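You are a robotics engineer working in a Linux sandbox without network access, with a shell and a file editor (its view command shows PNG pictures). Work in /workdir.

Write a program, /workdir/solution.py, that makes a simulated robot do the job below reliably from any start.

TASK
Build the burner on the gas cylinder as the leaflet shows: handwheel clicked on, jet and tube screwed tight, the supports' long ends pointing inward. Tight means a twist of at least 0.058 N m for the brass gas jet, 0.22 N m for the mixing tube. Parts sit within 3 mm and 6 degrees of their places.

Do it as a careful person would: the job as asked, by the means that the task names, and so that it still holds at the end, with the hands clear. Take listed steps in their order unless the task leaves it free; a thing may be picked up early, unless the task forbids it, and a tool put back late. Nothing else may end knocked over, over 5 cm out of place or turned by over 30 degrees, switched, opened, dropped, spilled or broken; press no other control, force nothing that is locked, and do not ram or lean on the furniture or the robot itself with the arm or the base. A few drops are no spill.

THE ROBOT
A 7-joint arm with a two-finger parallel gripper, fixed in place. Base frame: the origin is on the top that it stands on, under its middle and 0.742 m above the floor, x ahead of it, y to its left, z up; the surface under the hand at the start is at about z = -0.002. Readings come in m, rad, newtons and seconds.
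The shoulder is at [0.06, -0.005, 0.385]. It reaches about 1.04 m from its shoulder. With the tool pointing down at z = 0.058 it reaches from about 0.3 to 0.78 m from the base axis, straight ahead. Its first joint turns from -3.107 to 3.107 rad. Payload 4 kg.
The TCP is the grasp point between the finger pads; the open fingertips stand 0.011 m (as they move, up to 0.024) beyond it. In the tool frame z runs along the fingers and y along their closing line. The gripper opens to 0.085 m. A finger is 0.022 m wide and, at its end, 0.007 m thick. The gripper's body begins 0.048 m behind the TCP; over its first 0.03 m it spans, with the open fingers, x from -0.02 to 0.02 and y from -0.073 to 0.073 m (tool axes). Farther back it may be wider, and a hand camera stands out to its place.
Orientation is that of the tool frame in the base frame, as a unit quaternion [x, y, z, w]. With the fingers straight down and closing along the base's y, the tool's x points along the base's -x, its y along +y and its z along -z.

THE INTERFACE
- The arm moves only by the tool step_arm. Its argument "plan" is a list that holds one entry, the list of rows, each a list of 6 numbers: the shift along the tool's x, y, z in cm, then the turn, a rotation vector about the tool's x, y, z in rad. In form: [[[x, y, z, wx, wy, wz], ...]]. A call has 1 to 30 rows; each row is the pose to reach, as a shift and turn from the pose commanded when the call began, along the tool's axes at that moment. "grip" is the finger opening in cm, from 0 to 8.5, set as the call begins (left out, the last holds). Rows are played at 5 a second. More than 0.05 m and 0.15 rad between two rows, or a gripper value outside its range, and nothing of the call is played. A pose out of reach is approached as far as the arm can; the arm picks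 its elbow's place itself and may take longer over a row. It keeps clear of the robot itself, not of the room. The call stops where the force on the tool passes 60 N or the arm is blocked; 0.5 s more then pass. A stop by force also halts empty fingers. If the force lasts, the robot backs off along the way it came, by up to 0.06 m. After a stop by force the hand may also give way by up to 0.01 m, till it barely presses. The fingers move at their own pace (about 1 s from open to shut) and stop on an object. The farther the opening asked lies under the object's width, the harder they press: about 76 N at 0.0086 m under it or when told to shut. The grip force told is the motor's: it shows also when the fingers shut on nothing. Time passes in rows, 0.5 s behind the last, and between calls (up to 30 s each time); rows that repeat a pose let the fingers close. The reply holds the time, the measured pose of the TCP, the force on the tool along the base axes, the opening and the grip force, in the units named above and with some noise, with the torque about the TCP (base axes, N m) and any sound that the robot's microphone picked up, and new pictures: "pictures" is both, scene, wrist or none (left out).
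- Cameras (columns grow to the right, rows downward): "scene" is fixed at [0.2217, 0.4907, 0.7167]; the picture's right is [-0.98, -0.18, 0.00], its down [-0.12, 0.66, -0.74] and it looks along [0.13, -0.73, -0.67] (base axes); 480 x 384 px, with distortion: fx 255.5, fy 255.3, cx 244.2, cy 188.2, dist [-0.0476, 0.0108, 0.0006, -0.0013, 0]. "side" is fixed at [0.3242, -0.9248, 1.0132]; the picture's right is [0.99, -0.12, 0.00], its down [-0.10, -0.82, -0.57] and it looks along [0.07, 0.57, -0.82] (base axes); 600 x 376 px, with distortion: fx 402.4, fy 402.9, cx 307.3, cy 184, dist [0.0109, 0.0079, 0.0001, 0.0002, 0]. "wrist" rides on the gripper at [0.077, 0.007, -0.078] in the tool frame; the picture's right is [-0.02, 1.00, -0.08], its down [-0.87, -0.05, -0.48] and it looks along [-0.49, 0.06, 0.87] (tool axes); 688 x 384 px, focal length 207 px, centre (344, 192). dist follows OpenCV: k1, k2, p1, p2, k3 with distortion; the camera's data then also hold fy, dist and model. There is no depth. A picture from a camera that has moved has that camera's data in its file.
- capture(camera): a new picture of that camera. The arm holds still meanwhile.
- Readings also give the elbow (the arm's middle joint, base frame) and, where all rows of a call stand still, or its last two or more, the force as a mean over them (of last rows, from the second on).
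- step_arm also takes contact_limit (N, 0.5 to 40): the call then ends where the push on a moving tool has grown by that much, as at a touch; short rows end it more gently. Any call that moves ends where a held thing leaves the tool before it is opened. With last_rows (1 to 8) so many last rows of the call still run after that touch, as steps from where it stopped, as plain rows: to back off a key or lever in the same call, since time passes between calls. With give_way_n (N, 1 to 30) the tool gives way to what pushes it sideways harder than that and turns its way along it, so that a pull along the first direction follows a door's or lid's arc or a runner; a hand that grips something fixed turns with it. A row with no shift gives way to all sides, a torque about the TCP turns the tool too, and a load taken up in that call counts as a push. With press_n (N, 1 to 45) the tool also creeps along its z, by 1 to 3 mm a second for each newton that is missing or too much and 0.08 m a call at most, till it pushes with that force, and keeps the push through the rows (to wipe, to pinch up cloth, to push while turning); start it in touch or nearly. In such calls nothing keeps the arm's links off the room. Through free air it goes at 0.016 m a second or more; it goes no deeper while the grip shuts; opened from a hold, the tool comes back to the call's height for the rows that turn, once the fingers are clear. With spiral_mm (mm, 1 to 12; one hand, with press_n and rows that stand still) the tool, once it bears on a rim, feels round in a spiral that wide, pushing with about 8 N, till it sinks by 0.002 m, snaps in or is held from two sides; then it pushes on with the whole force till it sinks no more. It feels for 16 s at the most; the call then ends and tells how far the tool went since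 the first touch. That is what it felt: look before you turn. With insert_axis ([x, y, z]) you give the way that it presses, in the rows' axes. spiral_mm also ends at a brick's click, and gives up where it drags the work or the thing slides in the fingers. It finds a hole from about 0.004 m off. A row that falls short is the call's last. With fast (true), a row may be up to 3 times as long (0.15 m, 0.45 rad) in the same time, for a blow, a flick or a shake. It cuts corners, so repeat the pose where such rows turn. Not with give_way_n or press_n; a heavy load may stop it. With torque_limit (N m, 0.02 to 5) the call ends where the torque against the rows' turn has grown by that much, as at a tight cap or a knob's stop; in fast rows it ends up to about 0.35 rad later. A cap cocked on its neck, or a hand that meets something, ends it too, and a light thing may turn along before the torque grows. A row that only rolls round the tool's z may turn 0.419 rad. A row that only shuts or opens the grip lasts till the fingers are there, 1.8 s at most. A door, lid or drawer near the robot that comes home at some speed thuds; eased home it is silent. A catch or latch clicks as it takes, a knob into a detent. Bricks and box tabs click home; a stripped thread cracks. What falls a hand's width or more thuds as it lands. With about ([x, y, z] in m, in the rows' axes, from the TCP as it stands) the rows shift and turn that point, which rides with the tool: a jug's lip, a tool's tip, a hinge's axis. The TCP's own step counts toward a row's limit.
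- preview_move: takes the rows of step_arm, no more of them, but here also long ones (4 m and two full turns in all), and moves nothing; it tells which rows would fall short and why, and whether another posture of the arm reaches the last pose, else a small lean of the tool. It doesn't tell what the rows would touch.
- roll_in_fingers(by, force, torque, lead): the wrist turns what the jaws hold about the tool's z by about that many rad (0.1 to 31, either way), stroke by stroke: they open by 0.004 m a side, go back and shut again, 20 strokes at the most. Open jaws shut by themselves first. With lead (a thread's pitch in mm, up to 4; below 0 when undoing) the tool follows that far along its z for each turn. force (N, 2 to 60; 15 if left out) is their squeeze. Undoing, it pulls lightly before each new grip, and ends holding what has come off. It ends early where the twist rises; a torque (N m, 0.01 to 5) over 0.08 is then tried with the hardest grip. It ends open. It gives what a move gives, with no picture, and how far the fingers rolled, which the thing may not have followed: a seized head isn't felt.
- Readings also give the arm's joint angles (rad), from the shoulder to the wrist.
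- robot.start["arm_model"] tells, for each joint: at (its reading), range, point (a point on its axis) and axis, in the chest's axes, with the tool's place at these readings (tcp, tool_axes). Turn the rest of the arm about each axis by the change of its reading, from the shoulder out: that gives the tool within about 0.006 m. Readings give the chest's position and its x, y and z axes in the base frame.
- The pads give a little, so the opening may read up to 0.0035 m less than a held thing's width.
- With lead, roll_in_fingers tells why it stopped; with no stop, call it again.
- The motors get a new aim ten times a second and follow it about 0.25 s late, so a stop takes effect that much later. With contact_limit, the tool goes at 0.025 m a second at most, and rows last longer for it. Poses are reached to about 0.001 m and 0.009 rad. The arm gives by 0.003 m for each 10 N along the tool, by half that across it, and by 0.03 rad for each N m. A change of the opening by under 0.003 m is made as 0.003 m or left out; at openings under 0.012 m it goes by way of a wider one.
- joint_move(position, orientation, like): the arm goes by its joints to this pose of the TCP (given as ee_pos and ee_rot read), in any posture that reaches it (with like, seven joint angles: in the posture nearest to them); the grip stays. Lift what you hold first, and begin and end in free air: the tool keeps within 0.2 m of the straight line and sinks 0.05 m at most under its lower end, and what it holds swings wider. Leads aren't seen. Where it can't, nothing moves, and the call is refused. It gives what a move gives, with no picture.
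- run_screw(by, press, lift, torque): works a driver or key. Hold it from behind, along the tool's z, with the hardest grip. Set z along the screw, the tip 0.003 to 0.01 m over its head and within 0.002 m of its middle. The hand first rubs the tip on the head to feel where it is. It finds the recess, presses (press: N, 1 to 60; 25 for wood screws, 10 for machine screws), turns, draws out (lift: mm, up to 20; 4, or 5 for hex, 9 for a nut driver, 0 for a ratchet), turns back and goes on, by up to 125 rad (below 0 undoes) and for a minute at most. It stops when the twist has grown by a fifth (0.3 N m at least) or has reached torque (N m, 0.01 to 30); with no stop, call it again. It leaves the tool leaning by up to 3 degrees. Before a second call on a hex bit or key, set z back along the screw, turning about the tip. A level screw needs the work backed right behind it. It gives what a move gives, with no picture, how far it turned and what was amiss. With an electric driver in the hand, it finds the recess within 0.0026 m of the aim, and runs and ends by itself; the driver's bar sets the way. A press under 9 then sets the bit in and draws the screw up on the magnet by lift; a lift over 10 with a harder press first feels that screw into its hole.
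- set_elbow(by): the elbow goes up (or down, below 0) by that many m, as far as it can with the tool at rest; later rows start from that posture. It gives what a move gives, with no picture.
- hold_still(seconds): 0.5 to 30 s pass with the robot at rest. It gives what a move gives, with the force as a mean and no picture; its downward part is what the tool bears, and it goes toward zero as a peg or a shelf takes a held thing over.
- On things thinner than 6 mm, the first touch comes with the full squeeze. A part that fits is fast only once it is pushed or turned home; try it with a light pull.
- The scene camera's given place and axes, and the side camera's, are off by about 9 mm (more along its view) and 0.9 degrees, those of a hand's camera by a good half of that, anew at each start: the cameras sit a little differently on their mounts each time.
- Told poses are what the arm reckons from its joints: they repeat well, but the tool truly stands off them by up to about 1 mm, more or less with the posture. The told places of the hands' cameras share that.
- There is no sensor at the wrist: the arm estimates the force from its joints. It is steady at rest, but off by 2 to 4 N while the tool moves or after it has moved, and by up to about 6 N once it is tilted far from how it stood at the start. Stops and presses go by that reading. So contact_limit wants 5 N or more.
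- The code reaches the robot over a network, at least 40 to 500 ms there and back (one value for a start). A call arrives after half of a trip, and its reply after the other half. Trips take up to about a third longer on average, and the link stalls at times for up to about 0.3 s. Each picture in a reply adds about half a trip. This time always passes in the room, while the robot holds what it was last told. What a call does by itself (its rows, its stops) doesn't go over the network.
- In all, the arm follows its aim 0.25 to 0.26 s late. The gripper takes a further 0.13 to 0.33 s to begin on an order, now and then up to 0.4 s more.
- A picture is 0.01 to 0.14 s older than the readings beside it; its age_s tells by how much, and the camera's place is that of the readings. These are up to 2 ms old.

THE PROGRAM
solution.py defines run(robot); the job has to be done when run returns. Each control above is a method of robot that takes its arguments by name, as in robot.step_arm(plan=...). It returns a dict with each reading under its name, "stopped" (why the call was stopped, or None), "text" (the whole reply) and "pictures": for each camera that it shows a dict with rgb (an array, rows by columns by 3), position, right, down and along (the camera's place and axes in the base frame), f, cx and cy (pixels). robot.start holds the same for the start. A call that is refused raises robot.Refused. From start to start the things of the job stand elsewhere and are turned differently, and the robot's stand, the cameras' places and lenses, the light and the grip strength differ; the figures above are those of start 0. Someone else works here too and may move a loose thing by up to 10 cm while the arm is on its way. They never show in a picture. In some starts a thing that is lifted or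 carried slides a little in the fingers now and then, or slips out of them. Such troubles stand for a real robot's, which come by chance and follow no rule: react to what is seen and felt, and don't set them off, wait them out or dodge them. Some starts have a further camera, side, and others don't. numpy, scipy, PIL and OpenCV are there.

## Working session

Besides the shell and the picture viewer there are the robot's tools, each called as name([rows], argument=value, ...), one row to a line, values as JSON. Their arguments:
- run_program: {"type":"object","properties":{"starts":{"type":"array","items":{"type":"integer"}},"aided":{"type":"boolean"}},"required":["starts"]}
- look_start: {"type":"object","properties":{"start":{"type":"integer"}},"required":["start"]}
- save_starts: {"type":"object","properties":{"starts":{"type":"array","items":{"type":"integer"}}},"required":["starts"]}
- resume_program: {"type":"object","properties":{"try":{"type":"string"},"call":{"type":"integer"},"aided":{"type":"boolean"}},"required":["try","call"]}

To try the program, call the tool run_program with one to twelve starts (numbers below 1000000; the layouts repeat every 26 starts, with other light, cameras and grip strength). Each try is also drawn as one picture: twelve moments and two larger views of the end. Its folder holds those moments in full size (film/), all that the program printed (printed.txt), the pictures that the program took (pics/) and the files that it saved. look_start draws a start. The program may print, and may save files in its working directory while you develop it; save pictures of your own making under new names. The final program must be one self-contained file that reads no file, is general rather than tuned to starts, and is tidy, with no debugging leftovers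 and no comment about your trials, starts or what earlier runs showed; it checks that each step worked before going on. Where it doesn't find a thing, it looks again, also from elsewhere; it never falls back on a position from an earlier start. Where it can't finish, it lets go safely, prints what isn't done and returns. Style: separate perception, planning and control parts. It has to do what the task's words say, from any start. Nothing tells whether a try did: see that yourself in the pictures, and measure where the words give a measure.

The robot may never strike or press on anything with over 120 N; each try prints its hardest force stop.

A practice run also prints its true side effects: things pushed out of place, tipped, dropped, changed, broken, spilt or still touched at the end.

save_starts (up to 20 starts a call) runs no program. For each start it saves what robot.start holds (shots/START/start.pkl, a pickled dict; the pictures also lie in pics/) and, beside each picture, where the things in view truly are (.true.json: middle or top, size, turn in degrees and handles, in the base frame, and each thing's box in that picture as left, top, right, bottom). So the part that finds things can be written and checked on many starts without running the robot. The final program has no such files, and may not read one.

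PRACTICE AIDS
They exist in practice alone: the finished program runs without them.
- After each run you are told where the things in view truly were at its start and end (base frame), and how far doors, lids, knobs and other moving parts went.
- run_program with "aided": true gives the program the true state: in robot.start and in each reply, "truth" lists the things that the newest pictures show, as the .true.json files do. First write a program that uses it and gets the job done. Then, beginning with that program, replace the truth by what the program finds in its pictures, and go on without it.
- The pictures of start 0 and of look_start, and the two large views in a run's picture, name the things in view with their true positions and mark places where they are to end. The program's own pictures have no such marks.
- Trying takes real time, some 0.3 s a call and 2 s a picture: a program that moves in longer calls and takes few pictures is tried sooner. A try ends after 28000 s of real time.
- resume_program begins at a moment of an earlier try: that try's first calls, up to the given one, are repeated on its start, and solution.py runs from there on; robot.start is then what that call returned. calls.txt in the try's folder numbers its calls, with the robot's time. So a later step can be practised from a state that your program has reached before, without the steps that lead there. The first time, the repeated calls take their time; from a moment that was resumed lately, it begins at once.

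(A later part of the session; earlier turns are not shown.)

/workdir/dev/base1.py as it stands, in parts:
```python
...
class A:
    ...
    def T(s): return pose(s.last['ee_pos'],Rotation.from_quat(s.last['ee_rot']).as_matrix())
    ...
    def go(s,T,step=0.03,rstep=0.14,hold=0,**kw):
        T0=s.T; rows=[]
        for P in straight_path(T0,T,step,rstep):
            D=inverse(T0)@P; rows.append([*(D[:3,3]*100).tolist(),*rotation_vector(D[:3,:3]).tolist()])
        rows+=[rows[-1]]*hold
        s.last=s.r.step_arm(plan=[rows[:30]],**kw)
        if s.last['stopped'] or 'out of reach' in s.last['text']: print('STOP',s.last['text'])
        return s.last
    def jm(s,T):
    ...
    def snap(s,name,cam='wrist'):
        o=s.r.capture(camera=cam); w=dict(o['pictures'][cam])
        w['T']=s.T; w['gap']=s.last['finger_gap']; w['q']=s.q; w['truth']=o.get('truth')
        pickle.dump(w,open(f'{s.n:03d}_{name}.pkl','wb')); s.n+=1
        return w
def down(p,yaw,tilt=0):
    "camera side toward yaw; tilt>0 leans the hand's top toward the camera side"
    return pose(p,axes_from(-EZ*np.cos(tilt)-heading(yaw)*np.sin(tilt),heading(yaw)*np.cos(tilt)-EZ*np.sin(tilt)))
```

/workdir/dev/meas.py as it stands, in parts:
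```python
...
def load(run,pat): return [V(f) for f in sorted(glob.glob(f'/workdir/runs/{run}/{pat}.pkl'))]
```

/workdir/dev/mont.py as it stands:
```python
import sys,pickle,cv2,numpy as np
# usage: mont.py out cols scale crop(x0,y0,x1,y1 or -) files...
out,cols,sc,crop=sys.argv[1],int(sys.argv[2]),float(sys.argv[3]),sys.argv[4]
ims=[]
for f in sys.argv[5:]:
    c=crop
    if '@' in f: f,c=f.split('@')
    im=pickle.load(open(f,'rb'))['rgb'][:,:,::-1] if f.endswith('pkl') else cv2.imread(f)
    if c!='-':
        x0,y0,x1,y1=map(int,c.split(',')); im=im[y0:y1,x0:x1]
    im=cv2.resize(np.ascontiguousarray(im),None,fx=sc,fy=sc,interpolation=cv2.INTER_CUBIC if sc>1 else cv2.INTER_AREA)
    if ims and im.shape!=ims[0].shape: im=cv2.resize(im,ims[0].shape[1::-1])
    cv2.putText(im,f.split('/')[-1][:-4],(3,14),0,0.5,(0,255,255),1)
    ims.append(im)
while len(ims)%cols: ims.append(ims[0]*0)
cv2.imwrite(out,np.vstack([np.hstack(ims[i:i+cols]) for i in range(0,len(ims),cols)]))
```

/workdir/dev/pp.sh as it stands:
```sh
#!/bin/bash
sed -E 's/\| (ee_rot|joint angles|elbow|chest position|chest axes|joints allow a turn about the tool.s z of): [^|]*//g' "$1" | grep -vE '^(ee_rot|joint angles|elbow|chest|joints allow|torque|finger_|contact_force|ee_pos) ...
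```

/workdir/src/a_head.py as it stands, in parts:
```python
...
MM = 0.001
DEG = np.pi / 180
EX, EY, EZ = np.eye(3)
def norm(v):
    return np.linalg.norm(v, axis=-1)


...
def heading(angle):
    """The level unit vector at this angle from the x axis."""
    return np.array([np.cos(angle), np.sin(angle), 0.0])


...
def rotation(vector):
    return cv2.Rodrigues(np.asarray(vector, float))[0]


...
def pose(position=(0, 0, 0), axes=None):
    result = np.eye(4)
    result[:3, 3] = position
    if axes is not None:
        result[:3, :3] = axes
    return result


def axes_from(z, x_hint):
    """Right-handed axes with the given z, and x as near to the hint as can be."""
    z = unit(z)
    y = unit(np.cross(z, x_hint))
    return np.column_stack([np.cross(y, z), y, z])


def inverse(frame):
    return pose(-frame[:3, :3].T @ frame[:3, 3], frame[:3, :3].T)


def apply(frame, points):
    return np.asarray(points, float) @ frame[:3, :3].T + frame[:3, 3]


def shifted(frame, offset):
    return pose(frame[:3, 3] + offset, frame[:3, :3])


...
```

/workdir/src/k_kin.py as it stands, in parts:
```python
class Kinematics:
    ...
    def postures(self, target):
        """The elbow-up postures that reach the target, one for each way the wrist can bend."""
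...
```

View /workdir/dev/v.png

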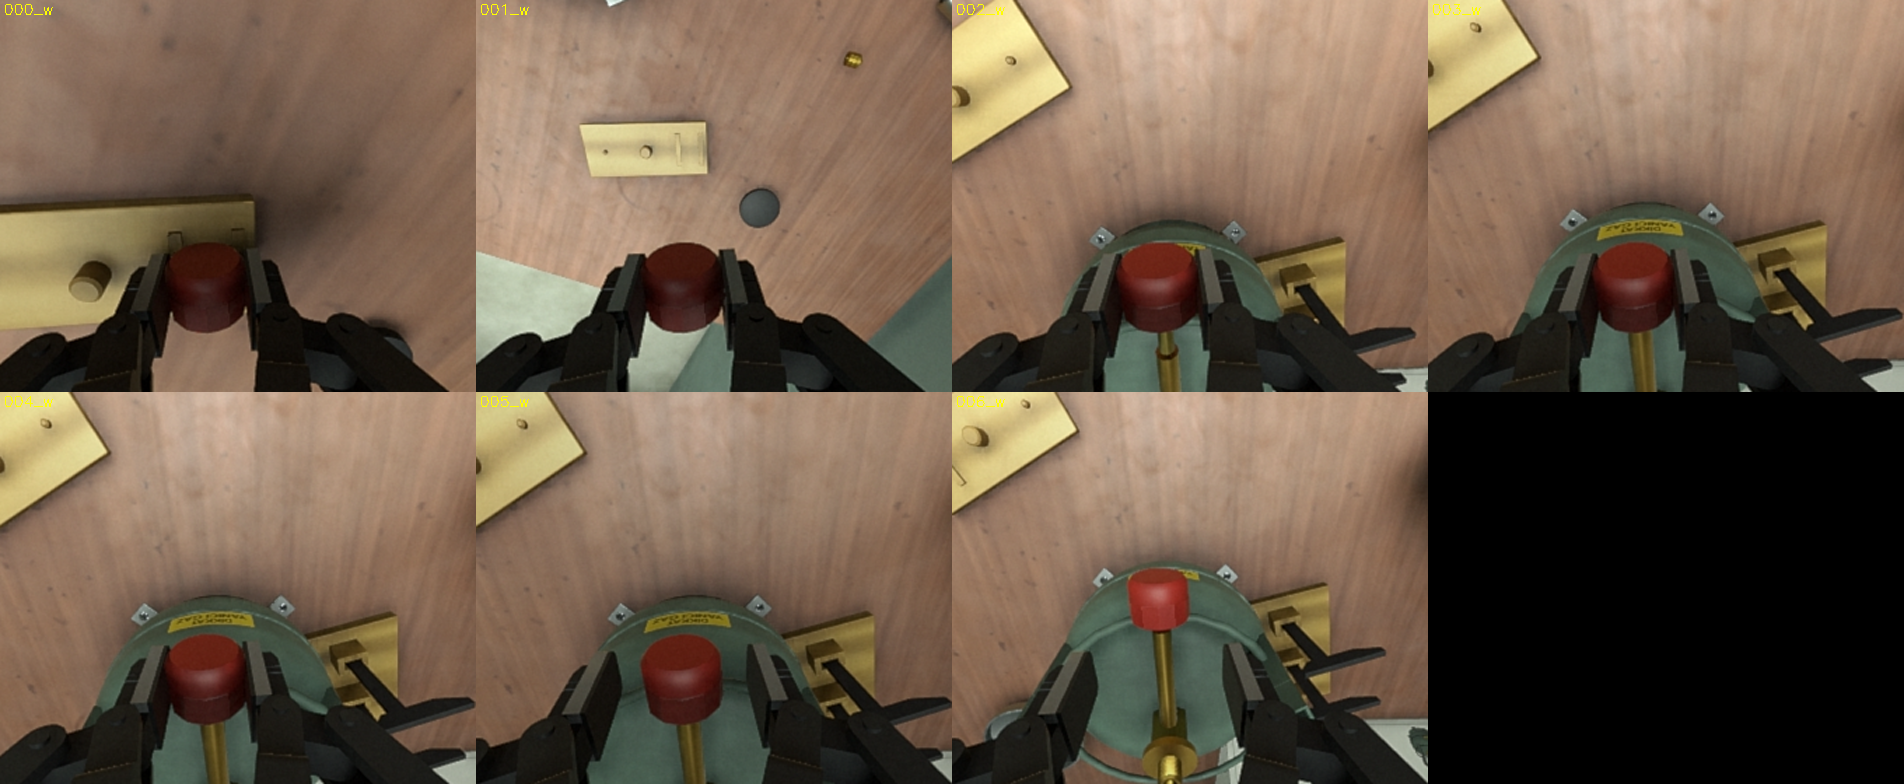

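```bash
cd /workdir && cat > dev/x0.py <<'EOF'
V0=pose((0.38314,-0.21629,0.1823),rotation(EZ*-145.2*DEG))
up=lambda T,h: shifted(T,EZ*h)
class B(A):
    def say(a,n): print('##',n,a.last['text'].replace('\n',' | '))
    def loc(a,n,H=np.eye(4)): print('  @',n,apply(inverse(V0),(a.T@H)[:3,3]).round(5)/MM,'F',a.last['contact_force'],'gap',a.last['finger_gap'],a.last['finger_force'],a.last['stopped'])
    def grip(a,g): a.last=a.r.step_arm(plan=[[[0]*6]],grip=g)
    def relay(a,c,yaw,c2,yaw2,gap,dz):
        G=down(np.array(c)+EZ*dz,yaw); a.jm(up(G,.05)); a.grip(gap); a.go(G); a.grip(0); a.go(up(G,.05))
        P=down(np.array(c2)+EZ*(dz+.0005),yaw2); a.jm(up(P,.1)); a.go(up(P,.01)); a.go(P); a.grip(gap); a.go(up(P,.06)); a.snap('relay'); a.go(up(P,.12))
        return a.snap('relay')
def find(w,name): return [t for t in w['truth'] if name in t['name']][0]
EOF
cat > dev/x2.py <<'EOF'
def run(robot):
    print(robot.start.keys())
    if 'arm_model' not in robot.start: robot.start['arm_model']=pickle.load(open('/workdir/shots/0/start.pkl','rb'))['arm_model']
    a=B(robot)
    a.jm(down(np.array([.45,-.42,.3]),-42*DEG))
    w=a.relay((.559,-.481,.005),-42*DEG,(.50,-.47,.005),-132*DEG,3.5,.0205)
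    t=find(w,'jet'); print(t)
    J=pose(t['centre'],axes_from(heading(-132*DEG),EZ))
    ph=35*DEG
    z=-EZ*np.cos(ph)-J[:3,2]*np.sin(ph)
    R=axes_from(z,J[:3,2])
    G=pose(J[:3,3]-R@np.array([.005,0,.021]),R)
    a.jm(up(G,.1)); a.go(up(G,.03)); a.snap('j'); a.go(G,contact_limit=10); a.say('jet down'); H=inverse(a.T)@J@pose(-EZ*.0085); a.grip(0.5); a.say('jet grip'); a.snap('j'); a.go(up(G,.2)); print(find(a.snap('j'),'jet'),(a.T@H@pose(EZ*.0085))[:3,3])
    print('H',repr(H))
    for az in (120,-120,100,140):
        P=V0@pose(EZ*.030,axes_from(EZ,-heading(az*DEG)))@pose(axes=rotation(EZ*np.pi))@inverse(H)
        print(az,inverse(V0)[:3,:3]@P[:3,2],a.k.postures(P))
    P=V0@pose(EZ*.030,axes_from(EZ,heading(-120*DEG)))@inverse(H)
    P=V0@pose(EZ*.030,axes_from(EZ,heading(0*DEG)))@inverse(H)
    a.jm(up(P,.12)); a.go(P); a.go(P); print(find(a.snap('j'),'jet')); a.loc('pre',H)
    ax=(-H[:3,2]).tolist()
    a.last=robot.step_arm(plan=[[[0]*6]*15],press_n=6,insert_axis=ax); a.say('press6'); a.loc('6',H); print(find(a.snap('j'),'jet'))
EOF
cat src/a_head.py src/k_kin.py dev/base1.py dev/x0.py dev/x2.py > solution.py
```

```text
(no output)
```

resume_program(try="009_start0", call=22, aided=true)

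```text
start 0: the program ran to its end; ended at 104 s after 29 calls; force stops 0; side effects: stove jet is still touched; picture: runs/010_start0/film.png
truly, at the start (base frame, m): wind shield middle [0.615, -0.287, 0.011], turned -41.0 degrees; brass burner head middle [0.506, -0.12, 0.012], turned 146.0 degrees; black burner cap middle [0.39, -0.586, 0.007], turned 8.0 degrees; pan support middle [0.281, -0.108, 0.064], turned -42.0 degrees; pan support middle [0.32, -0.065, 0.064], turned -42.0 degrees; pan support middle [0.359, -0.022, 0.064], turned -42.0 degrees; red handwheel middle [0.351, -0.469, 0.026], turned 151.0 degrees; brass gas jet middle [0.559, -0.481, 0.005], turned 48.0 degrees; mixing tube middle [0.672, -0.496, 0.012], turned -152.0 degrees; leaflet middle [0.447, 0.156, 0.128], turned -59.0 degrees; slotted block middle [0.327, -0.072, 0.018], turned -42.0 degrees
truly, at the end (base frame, m): wind shield middle [0.615, -0.287, 0.011], turned -41.0 degrees; brass burner head middle [0.506, -0.12, 0.012], turned 146.0 degrees; black burner cap middle [0.39, -0.586, 0.007], turned 8.0 degrees; pan support middle [0.281, -0.108, 0.064], turned -42.0 degrees; pan support middle [0.32, -0.065, 0.064], turned -42.0 degrees; pan support middle [0.359, -0.022, 0.064], turned -42.0 degrees; red handwheel middle [0.294, -0.278, 0.161], turned -55.0 degrees; brass gas jet middle [0.383, -0.216, 0.209], turned 126.0 degrees; mixing tube middle [0.672, -0.496, 0.012], turned -152.0 degrees; slotted block middle [0.327, -0.072, 0.018], turned -42.0 degrees; parts board middle [0.305, -0.446, 0.011], turned -29.0 degrees; leaflet middle [0.447, 0.156, 0.128], turned -59.0 degrees
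 | elbow: [0.2451, -0.3728, 0.445] | joints allow a turn about the tool's z of: [2.094, -4.363] | chest position: [0.0, -0.0001, 0.3848] | chest axes: [[1.0, 0.0, 0.0], [0.0, 1.0, 0.0], [0.0, 0.0, 1.0]]
## jet grip time: 84.4 | ee_pos: [0.4952, -0.4743, 0.0249] | ee_rot: [-0.39, 0.872, 0.123, 0.271] | contact_force: [0.5, 1.7, 0.6] | mean force: [0.6, 1.45, 0.22] | torque: [-0.22, 0.16, 0.06] | finger_gap: 0.0144 | finger_force: 68.4 | joint angles: [-1.091, 1.429, -0.009, 0.691, -0.572, 1.309, -0.979] | elbow: [0.2478, -0.3721, 0.4439] | joints allow a turn about the tool's z of: [2.094, -4.363] | chest position: [0.0, -0.0001, 0.3848] | chest axes: [[1.0, 0.0, 0.0], [0.0, 1.0, 0.0], [0.0, 0.0, 1.0]]
{'name': 'brass gas jet', 'centre': [0.5, -0.47, 0.206], 'size': [0.014, 0.014, 0.017], 'yaw': -42.0, 'tilt': 91, 'foot_top_z': [0.199, 0.213]} [ 0.5009 -0.47    0.2055]
H array([[-0.5732,  0.0031,  0.8194, -0.0021],
       [-0.0013,  1.    , -0.0047, -0.0007],
       [-0.8194, -0.0037, -0.5732,  0.0256],
       [ 0.    ,  0.    ,  0.    ,  1.    ]])
120 [ 0.4129 -0.7078 -0.5732] []
-120 [ 0.4065  0.7115 -0.5732] [array([ 0.1823,  0.6604,  0.    ,  2.3355,  1.3779,  0.9813, -2.9724]), array([ 0.183 ,  0.6607,  0.    ,  2.3373, -1.763 , -0.9809,  0.1666])]
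100 [ 0.146  -0.8063 -0.5732] []
140 [ 0.6301 -0.5238 -0.5732] [array([-0.3837,  1.1047,  0.    ,  1.029 ,  0.2601,  1.9356, -2.8788]), array([-0.3828,  1.105 ,  0.    ,  1.029 , -2.8823, -1.9355,  0.2618])]
jm dt 11.3 dq 3.58 qerr 0.024 [-0.3596  0.1784 -0.3865 -1.1303 -2.4929 -2.4722] None
{'name': 'brass gas jet', 'centre': [0.383, -0.218, 0.222], 'size': [0.014, 0.014, 0.017], 'yaw': 126.0, 'tilt': 1, 'foot_top_z': [0.213, 0.231]}
  @ pre [ 0.37  0.3  30.99] F [1.8, 0.4, -1.9] gap 0.0144 67.7 None
## press6 time: 103.8 | ee_pos: [0.3673, -0.2273, 0.2168] | ee_rot: [0.845, 0.267, 0.441, -0.144] | contact_force: [0.8, 3.5, 6.5] | mean force: [1.17, 2.74, 3.73] | torque: [0.01, 0.5, 0.29] | finger_gap: 0.0144 | finger_force: 68.9 | joint angles: [-1.332, 0.756, -0.028, 2.063, -1.023, 1.091, 2.782] | elbow: [0.123, -0.281, 0.6909] | joints allow a turn about the tool's z of: [6.109, -2.443] | chest position: [0.0, -0.0001, 0.3848] | chest axes: [[1.0, 0.0, 0.0001], [0.0, 1.0, 0.0], [-0.0001, 0.0, 1.0]]
  @ 6 [-0.57 -1.04 18.2 ] F [0.8, 3.5, 6.5] gap 0.0144 68.9 None
{'name': 'brass gas jet', 'centre': [0.383, -0.216, 0.209], 'size': [0.014, 0.014, 0.017], 'yaw': 126.0, 'tilt': 0, 'foot_top_z': [0.2, 0.218]}
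```

```bash
cd /workdir && head -3 runs/010_start0/printed.txt | cut -c1-400; tail -3 runs/010_start0/calls.txt; cat > dev/x3.py <<'EOF'
def run(robot):
    if 'arm_model' not in robot.start: robot.start['arm_model']=pickle.load(open('/workdir/shots/0/start.pkl','rb'))['arm_model']
    a=B(robot)
    a.grip(3.0); a.loc('open'); a.go(a.T@pose(-EZ*.04)); print(find(a.snap('j'),'jet')); a.go(up(a.T,.08))
    G=down(apply(V0,EZ*(.0182+.003+.0238)),-29*DEG)
    a.jm(up(G,.08)); a.snap('j'); a.go(G); a.go(G); a.snap('j'); a.loc('pre')
    for k in range(3):
        a.last=robot.roll_in_fingers(by=20,force=15,torque=.1,lead=1.0); a.say('roll'); a.loc('r'); print(find(a.snap('j'),'jet'))
        if a.last['stopped']: break
    print(a.last)
    a.go(up(a.T,.05)); a.snap('j')
EOF
cat src/a_head.py src/k_kin.py dev/base1.py dev/x0.py dev/x3.py > solution.py
```

```text
dict_keys(['stopped', 'text', 'time', 'ee_pos', 'ee_rot', 'contact_force', 'torque', 'finger_gap', 'finger_force', 'joint angles', 'elbow', "joints allow a turn about the tool's z of", 'chest position', 'chest axes', 'truth', 'pictures', 'arm_model'])
jm dt 6.1 dq 1.77 qerr 0.021 [-0.2    -0.2     0.      2.1493  5.5992 -5.3283] None
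jm dt 2.2 dq 0.57 qerr 0.005 [ 0.      0.4    -0.      0.      0.      0.9875] None
49 100.2 s capture
50 103.8 s step_arm
51 104.0 s capture
```

resume_program(try="010_start0", call=50, aided=true)

```text
start 0: the program ran to its end; ended at 193 s after 14 calls; force stops 0; side effects: none; picture: runs/011_start0/film.png
truly, at the start (base frame, m): wind shield middle [0.615, -0.287, 0.011], turned -41.0 degrees; brass burner head middle [0.506, -0.12, 0.012], turned 146.0 degrees; black burner cap middle [0.39, -0.586, 0.007], turned 8.0 degrees; pan support middle [0.281, -0.108, 0.064], turned -42.0 degrees; pan support middle [0.32, -0.065, 0.064], turned -42.0 degrees; pan support middle [0.359, -0.022, 0.064], turned -42.0 degrees; red handwheel middle [0.351, -0.469, 0.026], turned 151.0 degrees; brass gas jet middle [0.559, -0.481, 0.005], turned 48.0 degrees; mixing tube middle [0.672, -0.496, 0.012], turned -152.0 degrees; leaflet middle [0.447, 0.156, 0.128], turned -59.0 degrees; slotted block middle [0.327, -0.072, 0.018], turned -42.0 degrees
truly, at the end (base frame, m): wind shield middle [0.615, -0.287, 0.011], turned -41.0 degrees; brass burner head middle [0.506, -0.12, 0.012], turned 146.0 degrees; black burner cap middle [0.39, -0.586, 0.007], turned 8.0 degrees; pan support middle [0.281, -0.108, 0.064], turned -42.0 degrees; pan support middle [0.32, -0.065, 0.064], turned -42.0 degrees; pan support middle [0.359, -0.022, 0.064], turned -42.0 degrees; red handwheel middle [0.294, -0.278, 0.161], turned -55.0 degrees; brass gas jet middle [0.383, -0.216, 0.206], turned -21.0 degrees; mixing tube middle [0.672, -0.496, 0.012], turned -152.0 degrees; slotted block middle [0.327, -0.072, 0.018], turned -42.0 degrees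; parts board middle [0.305, -0.446, 0.011], turned -29.0 degrees; leaflet middle [0.447, 0.156, 0.128], turned -59.0 degrees
ow: [0.2751, -0.014, 0.747]\nchest position: [0.0, -0.0001, 0.3848]\nchest axes: [[1.0, 0.0, 0.0], [0.0, 1.0, 0.0], [0.0, 0.0, 1.0]]\nfingers rolled: 15.464\nstrokes: 7\nstopped: the twist at the wrist rose to the torque asked for', 'time': 191.6, 'ee_pos': [0.3835, -0.216, 0.2243], 'ee_rot': [-0.264, 0.965, 0.002, -0.007], 'contact_force': [0.6, 1.8, 0.1], 'mean force': [0.47, 1.83, 0.0], 'torque': [-0.38, 0.14, 0.03], 'finger_gap': 0.0212, 'finger_force': 0.1, 'joint angles': [-0.031, 0.525, 0.778, 1.977, -0.476, 0.843, -1.534], 'elbow': [0.2751, -0.014, 0.747], 'chest position': [0.0, -0.0001, 0.3848], 'chest axes': [[1.0, 0.0, 0.0], [0.0, 1.0, 0.0], [0.0, 0.0, 1.0]], 'fingers rolled': 15.464, 'strokes': 7, 'truth': [{'name': 'wind shield', 'centre': [0.615, -0.287, 0.011], 'size': [0.126, 0.126, 0.025], 'yaw': -41.0, 'tilt': 0, 'foot_top_z': [-0.002, 0.024]}, {'name': 'brass burner head', 'centre': [0.506, -0.12, 0.012], 'size': [0.056, 0.056, 0.027], 'yaw': 146.0, 'tilt': 0, 'foot_top_z': [-0.002, 0.025]}, {'name': 'black burner cap', 'centre': [0.39, -0.586, 0.007], 'size': [0.056, 0.056, 0.016], 'yaw': 8.0, 'tilt': 0, 'foot_top_z': [-0.002, 0.015]}, {'name': 'pan support', 'centre': [0.281, -0.108, 0.064], 'size': [0.072, 0.006, 0.106], 'yaw': -42.0, 'tilt': 3, 'foot_top_z': [0.009, 0.12]}, {'name': 'pan support', 'centre': [0.32, -0.065, 0.064], 'size': [0.072, 0.006, 0.106], 'yaw': -42.0, 'tilt': 3, 'foot_top_z': [0.009, 0.12]}, {'name': 'pan support', 'centre': [0.359, -0.022, 0.064], 'size': [0.072, 0.006, 0.106], 'yaw': -42.0, 'tilt': 3, 'foot_top_z': [0.009, 0.12]}, {'name': 'red handwheel', 'centre': [0.294, -0.278, 0.161], 'size': [0.033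, 0.031, 0.024], 'yaw': -55.0, 'tilt': 90, 'foot_top_z': [0.145, 0.176]}, {'name': 'brass gas jet', 'centre': [0.383, -0.216, 0.206], 'size': [0.014, 0.014, 0.017], 'yaw': -21.0, 'tilt': 0, 'foot_top_z': [0.198, 0.215]}, {'name': 'mixing tube', 'centre': [0.672, -0.496, 0.012], 'size': [0.031, 0.029, 0.053], 'yaw': -152.0, 'tilt': 94, 'foot_top_z': [-0.005, 0.029]}, {'name': 'slotted block', 'centre': [0.327, -0.072, 0.018], 'size': [0.101, 0.164, 0.039], 'yaw': -42.0, 'tilt': 0, 'foot_top_z': [-0.002, 0.037]}, {'name': 'parts board', 'centre': [0.305, -0.446, 0.011], 'size': [0.145, 0.062, 0.025], 'yaw': -29.0, 'tilt': 0, 'foot_top_z': [-0.002, 0.024]}, {'name': 'leaflet', 'centre': [0.447, 0.156, 0.128], 'size': [0.41, 0.188, 0.259], 'yaw': -59.0, 'tilt': 0, 'foot_top_z': [-0.002, 0.257]}], 'pictures': {}}
```

```bash
cd /workdir && dev/pp.sh runs/011_start0/printed.txt 500| head -8; cat runs/011_start0/calls.txt | tail -15;  python dev/mont.py dev/v.png 5 1.4 190,100,460,340 runs/010_start0/00[2-6]*.pkl runs/011_start0/*.pkl
```

```text
  @ open [19.35  0.08 33.1 ] F [2.2, 0.2, -1.5] gap 0.0304 0.0 None
{'name': 'brass gas jet', 'centre': [0.383, -0.216, 0.209], 'size': [0.014, 0.014, 0.017], 'yaw': 156.0, 'tilt': 0, 'foot_top_z': [0.2, 0.218]}
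jm dt 7.9 dq 2.47 qerr 0.030 [ 0.26    0.49   -0.5     5.8088 -1.5023 -1.2744] None
  @ pre [-0.09  0.32 45.1 ] F [-1.8, 3.3, -0.1] gap 0.0304 0.1 None
## roll time: 191.6 | ee_pos: [0.3835, -0.216, 0.2243] | contact_force: [0.6, 1.8, 0.1] | mean force: [0.47, 1.83, 0.0] | torque: [-0.38, 0.14, 0.03] | finger_gap: 0.0212 | finger_force: 0.1 | fingers rolled: 15.464 | strokes: 7 | stopped: the twist at the wrist rose to the torque asked for
  @ r [-0.46 -0.03 42.  ] F [0.6, 1.8, 0.1] gap 0.0212 0.1 the twist at the wrist rose to the torque asked for
{'name': 'brass gas jet', 'centre': [0.383, -0.216, 0.206], 'size': [0.014, 0.014, 0.017], 'yaw': -21.0, 'tilt': 0, 'foot_top_z': [0.198, 0.215]}
{'stopped': 'the twist at the wrist rose to the torque asked for', 'text': 'time: 191.6\nee_pos: [0.3835, -0.216, 0.2243]\nee_rot: [-0.264, 0.965, 0.002, -0.007]\ncontact_force: [0.6, 1.8, 0.1]\nmean force: [0.47, 1.83, 0.0]\ntorque: [-0.38, 0.14, 0.03]\nfinger_gap: 0.0212\nfinger_force: 0.1\njoint angles: [-0.031, 0.525, 0.778, 1.977, -0.476, 0.843, -1.534]\nelbow: [0.2751, -0.014, 0.747]\nchest position: [0.0, -0.0001, 0.3848]\nchest axes: [[1.0, 0.0, 0.0], [0.0, 1.0, 0.0], [0.0, 0.0, 1.0]]\nf
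50 105.1 s step_arm
51 105.3 s capture
52 107.2 s step_arm
53 109.0 s step_arm
54 109.1 s capture
55 110.3 s step_arm
56 118.2 s joint_move
57 118.3 s capture
58 119.6 s step_arm
59 120.4 s step_arm
60 120.5 s capture
61 191.6 s roll_in_fingers
62 191.7 s capture
63 192.8 s step_arm
64 192.9 s capture
```

View /workdir/dev/v.png

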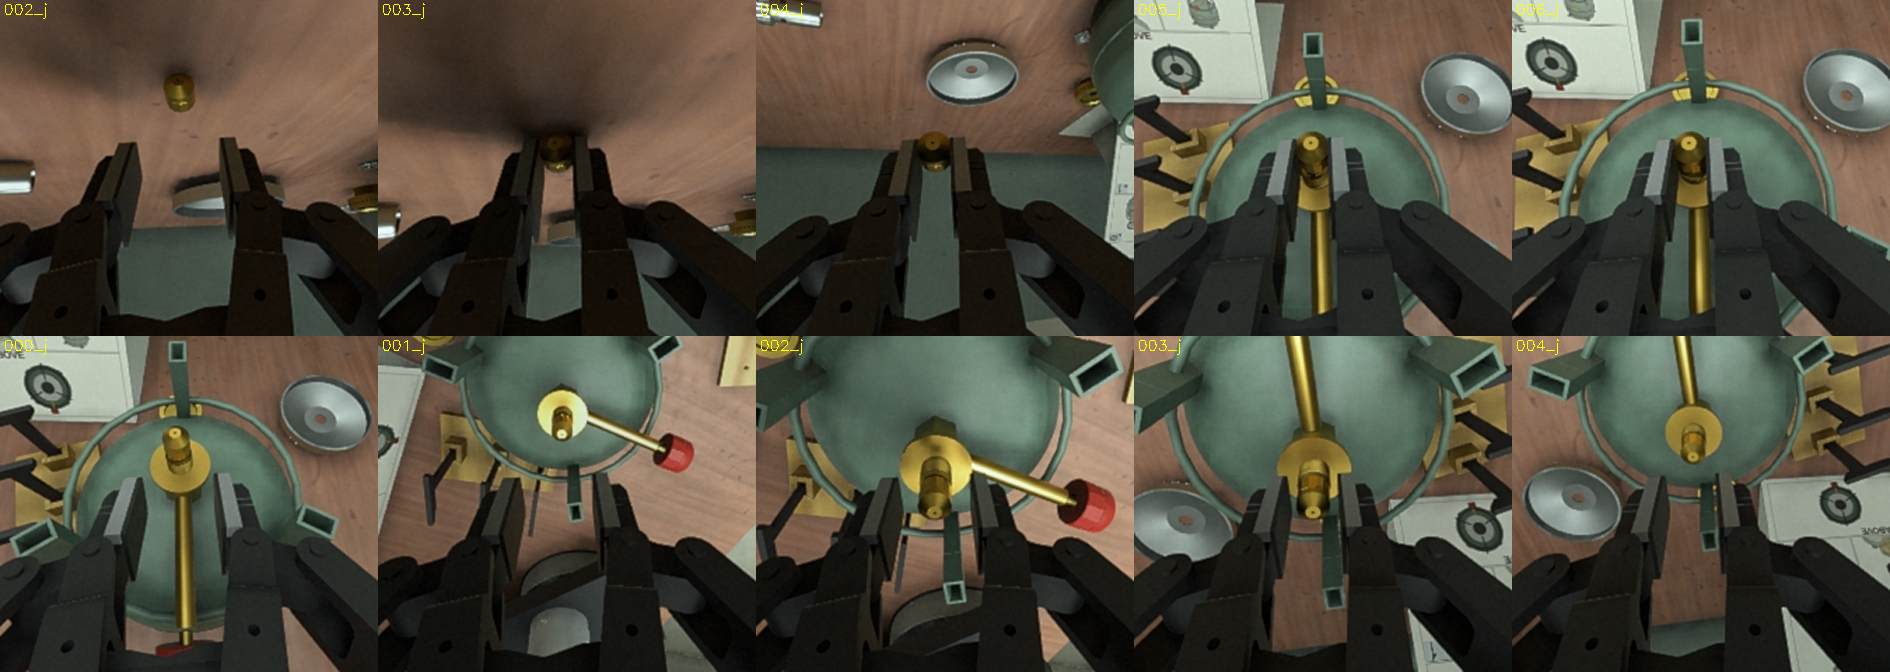

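```bash
cd /workdir && cat > dev/x4.py <<'EOF'
def run(robot):
    a=B(robot)
    def tr(n,name):
        try: t=find(a.snap(n),name); print('   T',apply(inverse(V0),t['centre'])/MM,t['tilt'],t['yaw'],t['foot_top_z'])
        except IndexError: print('   T none')
    def press(n,ax,rows=15,**k):
        a.last=robot.step_arm(plan=[[[0]*6]*rows],press_n=n,insert_axis=[float(x) for x in ax],**k); a.say('press%d'%n)
    a.go(up(a.T,.08))
    # shield
    S=pose((.615,-.287,-.0018)); az=-115*DEG
    G=down(S[:3,3]+heading(az)*.061+EZ*(.0165+.024),az+90*DEG)
    a.jm(up(G,.25)); a.grip(2.0); a.go(G); a.go(G); a.snap('s'); H=inverse(a.T)@S; a.grip(0); a.say('grip'); a.go(up(G,.28)); tr('s','shield')
    P=V0@pose(EZ*.042,rotation(EZ*145*DEG))@inverse(H)
    a.jm(up(P,.05)); a.go(P); a.go(P); tr('s','shield'); a.loc('pre',H)
    press(6,EZ,25); a.loc('6',H); tr('s','shield'); a.grip(2.0); a.go(up(a.T,.08)); tr('s','shield')
    # tube
    J=pose((.672,-.496,.012),axes_from(heading(118*DEG)*np.cos(4*DEG)-EZ*np.sin(4*DEG),EZ))
    ph=38*DEG
    z=-EZ*np.cos(ph)-heading(118*DEG)*np.sin(ph)
    R=axes_from(z,J[:3,2])
    G=pose(J[:3,3]+J[:3,2]*.008-R@np.array([.002,0,.016]),R)
    a.jm(up(G,.25)); a.grip(4.5); a.go(up(G,.03)); a.snap('t'); a.go(G,contact_limit=10); H=inverse(a.T)@J@pose(-EZ*.0263); a.grip(0.5); a.say('tube grip'); a.snap('t'); a.go(up(G,.3)); tr('t','tube')
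    P=V0@pose(EZ*.040,axes_from(EZ,heading(0*DEG)))@inverse(H)
    a.jm(up(P,.1)); a.go(P); a.go(P); tr('t','tube'); a.loc('pre',H)
    press(6,-H[:3,2],25); a.loc('6',H); tr('t','tube')
    a.grip(4.0); a.go(a.T@pose(-EZ*.05)); tr('t','tube'); a.go(up(a.T,.08))
    G=down(apply(V0,EZ*(.060)),-29*DEG)
    a.jm(up(G,.08)); a.snap('t'); a.go(G); a.go(G); a.loc('pre')
    for k in range(3):
        a.last=robot.roll_in_fingers(by=25,force=15,torque=.3,lead=1.5); a.say('roll'); a.loc('r'); tr('t','tube')
        if a.last['stopped']: break
    a.go(up(a.T,.06)); a.snap('t')
EOF
cat src/a_head.py src/k_kin.py dev/base1.py dev/x0.py dev/x4.py > solution.py
```

```text
(no output)
```

resume_program(try="011_start0", call=63, aided=true)

```text
start 0: the program ran to its end; ended at 404 s after 48 calls; force stops 0; side effects: none; picture: runs/012_start0/film.png
truly, at the start (base frame, m): wind shield middle [0.615, -0.287, 0.011], turned -41.0 degrees; brass burner head middle [0.506, -0.12, 0.012], turned 146.0 degrees; black burner cap middle [0.39, -0.586, 0.007], turned 8.0 degrees; pan support middle [0.281, -0.108, 0.064], turned -42.0 degrees; pan support middle [0.32, -0.065, 0.064], turned -42.0 degrees; pan support middle [0.359, -0.022, 0.064], turned -42.0 degrees; red handwheel middle [0.351, -0.469, 0.026], turned 151.0 degrees; brass gas jet middle [0.559, -0.481, 0.005], turned 48.0 degrees; mixing tube middle [0.672, -0.496, 0.012], turned -152.0 degrees; leaflet middle [0.447, 0.156, 0.128], turned -59.0 degrees; slotted block middle [0.327, -0.072, 0.018], turned -42.0 degrees
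truly, at the end (base frame, m): wind shield middle [0.383, -0.217, 0.195], turned -40.0 degrees; brass burner head middle [0.506, -0.12, 0.012], turned 146.0 degrees; black burner cap middle [0.39, -0.586, 0.007], turned 8.0 degrees; pan support middle [0.281, -0.108, 0.064], turned -42.0 degrees; pan support middle [0.32, -0.065, 0.064], turned -42.0 degrees; pan support middle [0.359, -0.022, 0.064], turned -42.0 degrees; red handwheel middle [0.294, -0.278, 0.161], turned -55.0 degrees; mixing tube middle [0.383, -0.216, 0.212], turned -97.0 degrees; slotted block middle [0.327, -0.072, 0.018], turned -42.0 degrees; parts board middle [0.305, -0.446, 0.011], turned -29.0 degrees; leaflet middle [0.447, 0.156, 0.128], turned -59.0 degrees
t position: [0.0, -0.0001, 0.3848] | chest axes: [[1.0, 0.0, 0.0], [0.0, 1.0, 0.0], [0.0, 0.0, 1.0]]
   T [-77.5629 394.54   129.7   ] 95 -152.0 [0.295, 0.329]
jm dt 5.4 dq 1.49 qerr 0.026 [-0.5336 -0.8301  0.1416  3.4668  3.385   2.498 ] None
   T [-0.0505 -0.318  66.7   ] 1 119.0 [0.222, 0.276]
  @ pre [ 0.48  0.08 40.44] F [1.5, 0.8, 0.2] gap 0.0228 75.7 None
## press6 time: 254.6 | ee_pos: [0.3713, -0.2242, 0.2333] | ee_rot: [0.842, 0.267, 0.447, -0.139] | contact_force: [4.2, 0.3, 3.8] | mean force: [2.62, 0.32, 1.6] | torque: [-0.08, 0.61, 0.48] | finger_gap: 0.0228 | finger_force: 76.1 | joint angles: [-1.319, 0.717, -0.017, 2.075, -1.037, 1.117, 2.775] | elbow: [0.1232, -0.269, 0.702] | joints allow a turn about the tool's z of: [6.109, -2.443] | chest position: [0.0, -0.0001, 0.3848] | chest axes: [[1.0, 0.0, 0.0], [0.0, 1.0, 0.0], [0.0, 0.0, 1.0]]
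  @ 6 [0.27 0.12 9.47] F [4.2, 0.3, 3.8] gap 0.0228 76.1 None
   T [-0.0505 -0.318  35.7   ] 0 118.0 [0.192, 0.245]
   T [-0.0505 -0.318  35.7   ] 0 118.0 [0.192, 0.245]
jm dt 7.9 dq 2.44 qerr 0.019 [-0.74   -0.81   -0.7     2.9364  3.3702  3.0974] None
  @ pre [-0.49  0.11 59.5 ] F [-2.3, 2.1, -0.8] gap 0.04 0.0 None
## roll time: 334.4 | ee_pos: [0.3832, -0.2154, 0.2385] | ee_rot: [0.637, 0.771, -0.003, -0.005] | contact_force: [-2.7, 1.6, -0.9] | mean force: [-2.4, 1.46, -0.92] | torque: [-0.16, -0.3, 0.17] | finger_gap: 0.0348 | finger_force: 0.0 | joint angles: [0.262, 0.777, 1.368, 1.972, -0.84, 1.152, -3.061] | elbow: [0.352, 0.0671, 0.681] | chest position: [0.0, -0.0001, 0.3848] | chest axes: [[1.0, 0.0, 0.0], [0.0, 1.0, 0.0], [0.0, 0.0, 1.0]] | fingers rolled: 16.581 | strokes: 6
  @ r [-0.56 -0.7  56.2 ] F [-2.7, 1.6, -0.9] gap 0.0348 0.0 None
   T [-0.0505 -0.318  31.7   ] 0 -114.0 [0.188, 0.241]
## roll time: 402.3 | ee_pos: [0.3833, -0.216, 0.235] | ee_rot: [-0.016, 1.0, 0.001, -0.007] | contact_force: [-0.6, 1.6, -1.2] | mean force: [-0.62, 1.74, -1.2] | torque: [-0.2, -0.05, 0.05] | finger_gap: 0.0348 | finger_force: 0.1 | joint angles: [0.079, 0.559, 0.956, 1.967, -0.564, 0.922, -1.943] | elbow: [0.2869, 0.01, 0.7391] | chest position: [0.0, -0.0001, 0.3848] | chest axes: [[1.0, 0.0, 0.0], [0.0, 1.0, 0.0], [0.0, 0.0, 1.0]] | fingers rolled: 11.886 | strokes: 6 | stopped: the twist at the wrist rose to the torque asked for
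  @ r [-0.3  -0.15 52.7 ] F [-0.6, 1.6, -1.2] gap 0.0348 0.1 the twist at the wrist rose to the torque asked for
   T [-0.0505 -0.318  29.7   ] 0 -97.0 [0.185, 0.238]
```

```bash
cd /workdir && dev/pp.sh runs/012_start0/printed.txt 400;  python dev/mont.py dev/v.png 5 1.1 150,60,500,340 runs/012_start0/*.pkl
```

```text
jm dt 6.2 dq 1.87 qerr 0.030 [ 0.4797  0.2848 -0.1     0.8661  3.9067  0.7305] None
## grip time: 206.4 | ee_pos: [0.5892, -0.3422, 0.0394] | contact_force: [0.3, 3.3, 0.7] | mean force: [0.19, 3.07, 0.34] | torque: [-0.45, -0.04, 0.08] | finger_gap: 0.004 | finger_force: 71.9 
   T [-149.2154  189.8184  106.7   ] 0 -39.0 [0.276, 0.303]
jm dt 3.4 dq 0.98 qerr 0.008 [ 0.3525  0.3982 -0.4     1.9452 -0.4374  5.8767] None
   T [ 1.3413 -0.0676 54.7   ] 0 -40.0 [0.224, 0.25]
  @ pre [ 0.08  0.48 42.42] F [-1.9, 2.0, -1.6] gap 0.004 71.8 None
## press6 time: 219.9 | ee_pos: [0.3575, -0.2727, 0.2203] | contact_force: [-4.2, 2.4, 5.7] | mean force: [-1.6, 2.29, 0.75] | torque: [-0.23, -0.36, 0.13] | finger_gap: 0.0044 | finger_force: 72.2 
  @ 6 [-0.36  1.51 -2.38] F [-4.2, 2.4, 5.7] gap 0.0044 72.2 None
   T [ 1.912   0.7536 13.7   ] 4 -40.0 [0.178, 0.213]
   T [ 0.5202  0.5031 12.7   ] 0 -40.0 [0.182, 0.207]
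jm dt 6.4 dq 1.90 qerr 0.042 [ 0.8313  0.2476 -0.1814 -3.5187 -4.7095  0.3141] None
## tube grip time: 238.0 | ee_pos: [0.6642, -0.4818, 0.0252] | contact_force: [-1.8, 2.6, -1.9] | mean force: [-1.97, 2.5, -1.93] | torque: [-0.39, -0.29, 0.06] | finger_gap: 0.0232 | finger_force: 75.3 
   T [-77.5629 394.54   129.7   ] 95 -152.0 [0.295, 0.329]
jm dt 5.4 dq 1.49 qerr 0.026 [-0.5336 -0.8301  0.1416  3.4668  3.385   2.498 ] None
   T [-0.0505 -0.318  66.7   ] 1 119.0 [0.222, 0.276]
  @ pre [ 0.48  0.08 40.44] F [1.5, 0.8, 0.2] gap 0.0228 75.7 None
## press6 time: 254.6 | ee_pos: [0.3713, -0.2242, 0.2333] | contact_force: [4.2, 0.3, 3.8] | mean force: [2.62, 0.32, 1.6] | torque: [-0.08, 0.61, 0.48] | finger_gap: 0.0228 | finger_force: 76.1 
  @ 6 [0.27 0.12 9.47] F [4.2, 0.3, 3.8] gap 0.0228 76.1 None
   T [-0.0505 -0.318  35.7   ] 0 118.0 [0.192, 0.245]
   T [-0.0505 -0.318  35.7   ] 0 118.0 [0.192, 0.245]
jm dt 7.9 dq 2.44 qerr 0.019 [-0.74   -0.81   -0.7     2.9364  3.3702  3.0974] None
  @ pre [-0.49  0.11 59.5 ] F [-2.3, 2.1, -0.8] gap 0.04 0.0 None
## roll time: 334.4 | ee_pos: [0.3832, -0.2154, 0.2385] | contact_force: [-2.7, 1.6, -0.9] | mean force: [-2.4, 1.46, -0.92] | torque: [-0.16, -0.3, 0.17] | finger_gap: 0.0348 | finger_force: 0.0 | fingers rolled: 16.581 | strokes: 6
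  @ r [-0.56 -0.7  56.2 ] F [-2.7, 1.6, -0.9] gap 0.0348 0.0 None
   T [-0.0505 -0.318  31.7   ] 0 -114.0 [0.188, 0.241]
## roll time: 402.3 | ee_pos: [0.3833, -0.216, 0.235] | contact_force: [-0.6, 1.6, -1.2] | mean force: [-0.62, 1.74, -1.2] | torque: [-0.2, -0.05, 0.05] | finger_gap: 0.0348 | finger_force: 0.1 | fingers rolled: 11.886 | strokes: 6 | stopped: the twist at the wrist rose to the torque asked for
  @ r [-0.3  -0.15 52.7 ] F [-0.6, 1.6, -1.2] gap 0.0348 0.1 the twist at the wrist rose to the torque asked for
   T [-0.0505 -0.318  29.7   ] 0 -97.0 [0.185, 0.238]
```

View /workdir/dev/v.png

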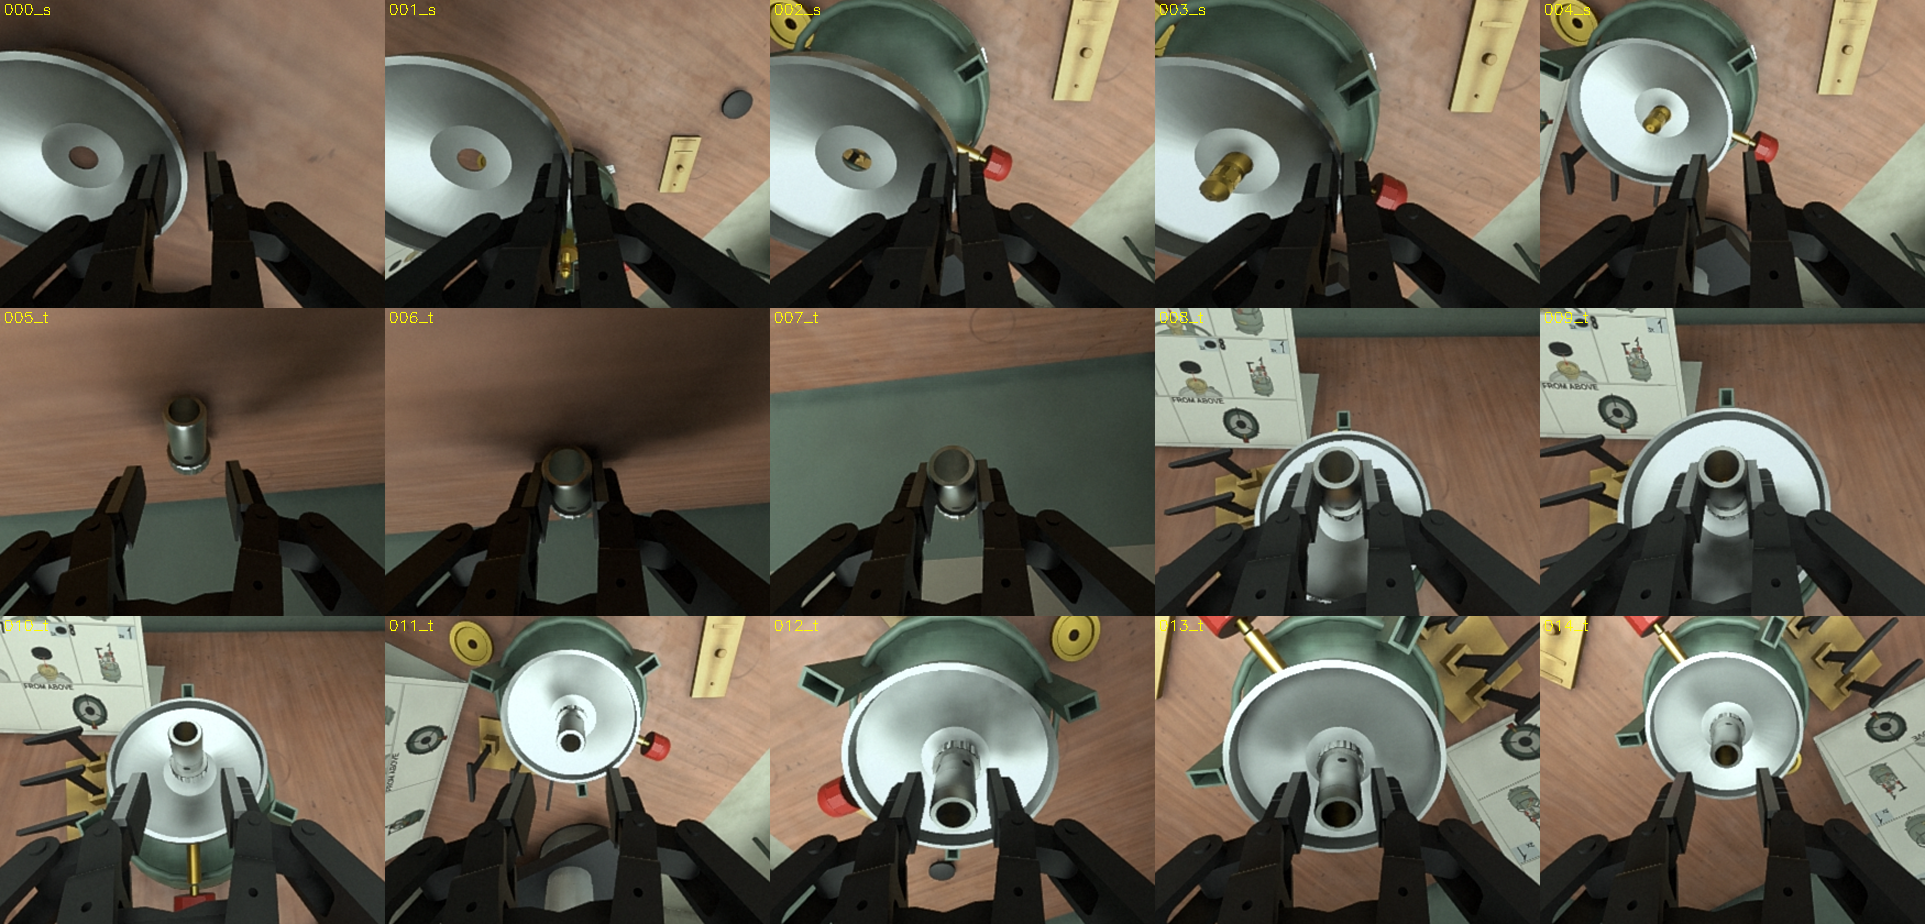

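```bash
cd /workdir && cat >> dev/x0.py <<'EOF'
def helpers(a):
    def tr(n,name):
        ts=[t for t in a.snap(n)['truth'] if name in t['name']]
        if not ts: return print('   T none')
        t=min(ts,key=lambda t:norm(a.T[:3,3]-t['centre'])); print('   T',apply(inverse(V0),t['centre'])/MM,t['tilt'],t['yaw'],t['foot_top_z'])
    def press(n,ax,rows=15,**k):
        a.last=a.r.step_arm(plan=[[[0]*6]*rows],press_n=n,insert_axis=[float(x) for x in ax],**k); a.say('press%d'%n)
    return tr,press
EOF
cat > dev/x5.py <<'EOF'
def run(robot):
    a=B(robot); tr,press=helpers(a)
    a.go(up(a.T,.05))
    for name,xy,tipz,z in (('head',(.506,-.12),.012,.062),('cap',(.39,-.586),.007,.08)):
        S=pose((*xy,-.0018))
        G=down(S[:3,3]+EZ*(tipz+.0185),38*DEG if name=='head' else -50*DEG)
        a.jm(up(G,.28)); a.grip(7.0); a.go(G,contact_limit=10) ; a.go(G); a.snap('s'); H=inverse(a.T)@S; a.grip(4.5); a.say('grip'); a.go(up(G,.28)); tr('s',name)
        P=pose(V0[:3,3]+EZ*z)@inverse(H)
        a.jm(up(P,.04)); a.go(P); a.go(P); tr('s',name); a.loc('pre',H)
        press(6,EZ,20); a.loc('6',H); tr('s',name);press(25,EZ,10); a.loc('25',H); press(2,EZ,10); a.loc('2',H); a.grip(7.0); a.loc('open',H); a.go(up(a.T,.07)); tr('s',name)
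    for c,post in zip(((.281,-.108),(.32,-.065),(.359,-.022)),(-60,180,60)):
        top=np.array([*c,.1175])+heading(-42*DEG)*.0132
        G=down(top+EZ*(-.022+.024),-42*DEG)
        a.jm(up(G,.24)); a.grip(2.5); a.go(G); a.go(G); a.snap('p'); H=inverse(a.T)@pose(top,rotation(EZ*-42*DEG)@rotation(EY*-3*DEG))@pose(-EZ*.106); a.grip(0); a.say('grip'); a.go(up(G,.04),step=.005); a.loc('out'); a.go(up(G,.26)); tr('p','support')
        P=V0@pose(heading(post*DEG)*.0868+EZ*.016,rotation(EZ*post*DEG))@inverse(H)
        a.jm(up(P,.07)); a.go(P); a.go(P); tr('p','support'); a.loc('pre',H)
        press(6,EZ,25); a.loc('6',H); tr('p','support'); press(25,EZ,10); a.loc('25',H); press(2,EZ,10); a.grip(2.5); a.go(up(a.T,.08)); tr('p','support')
    a.jm(down(V0[:3,3]+EZ*.2,0)); a.snap('end'); a.snap('end','side')
EOF
cat src/a_head.py src/k_kin.py dev/base1.py dev/x0.py dev/x5.py > solution.py
```

```text
(no output)
```

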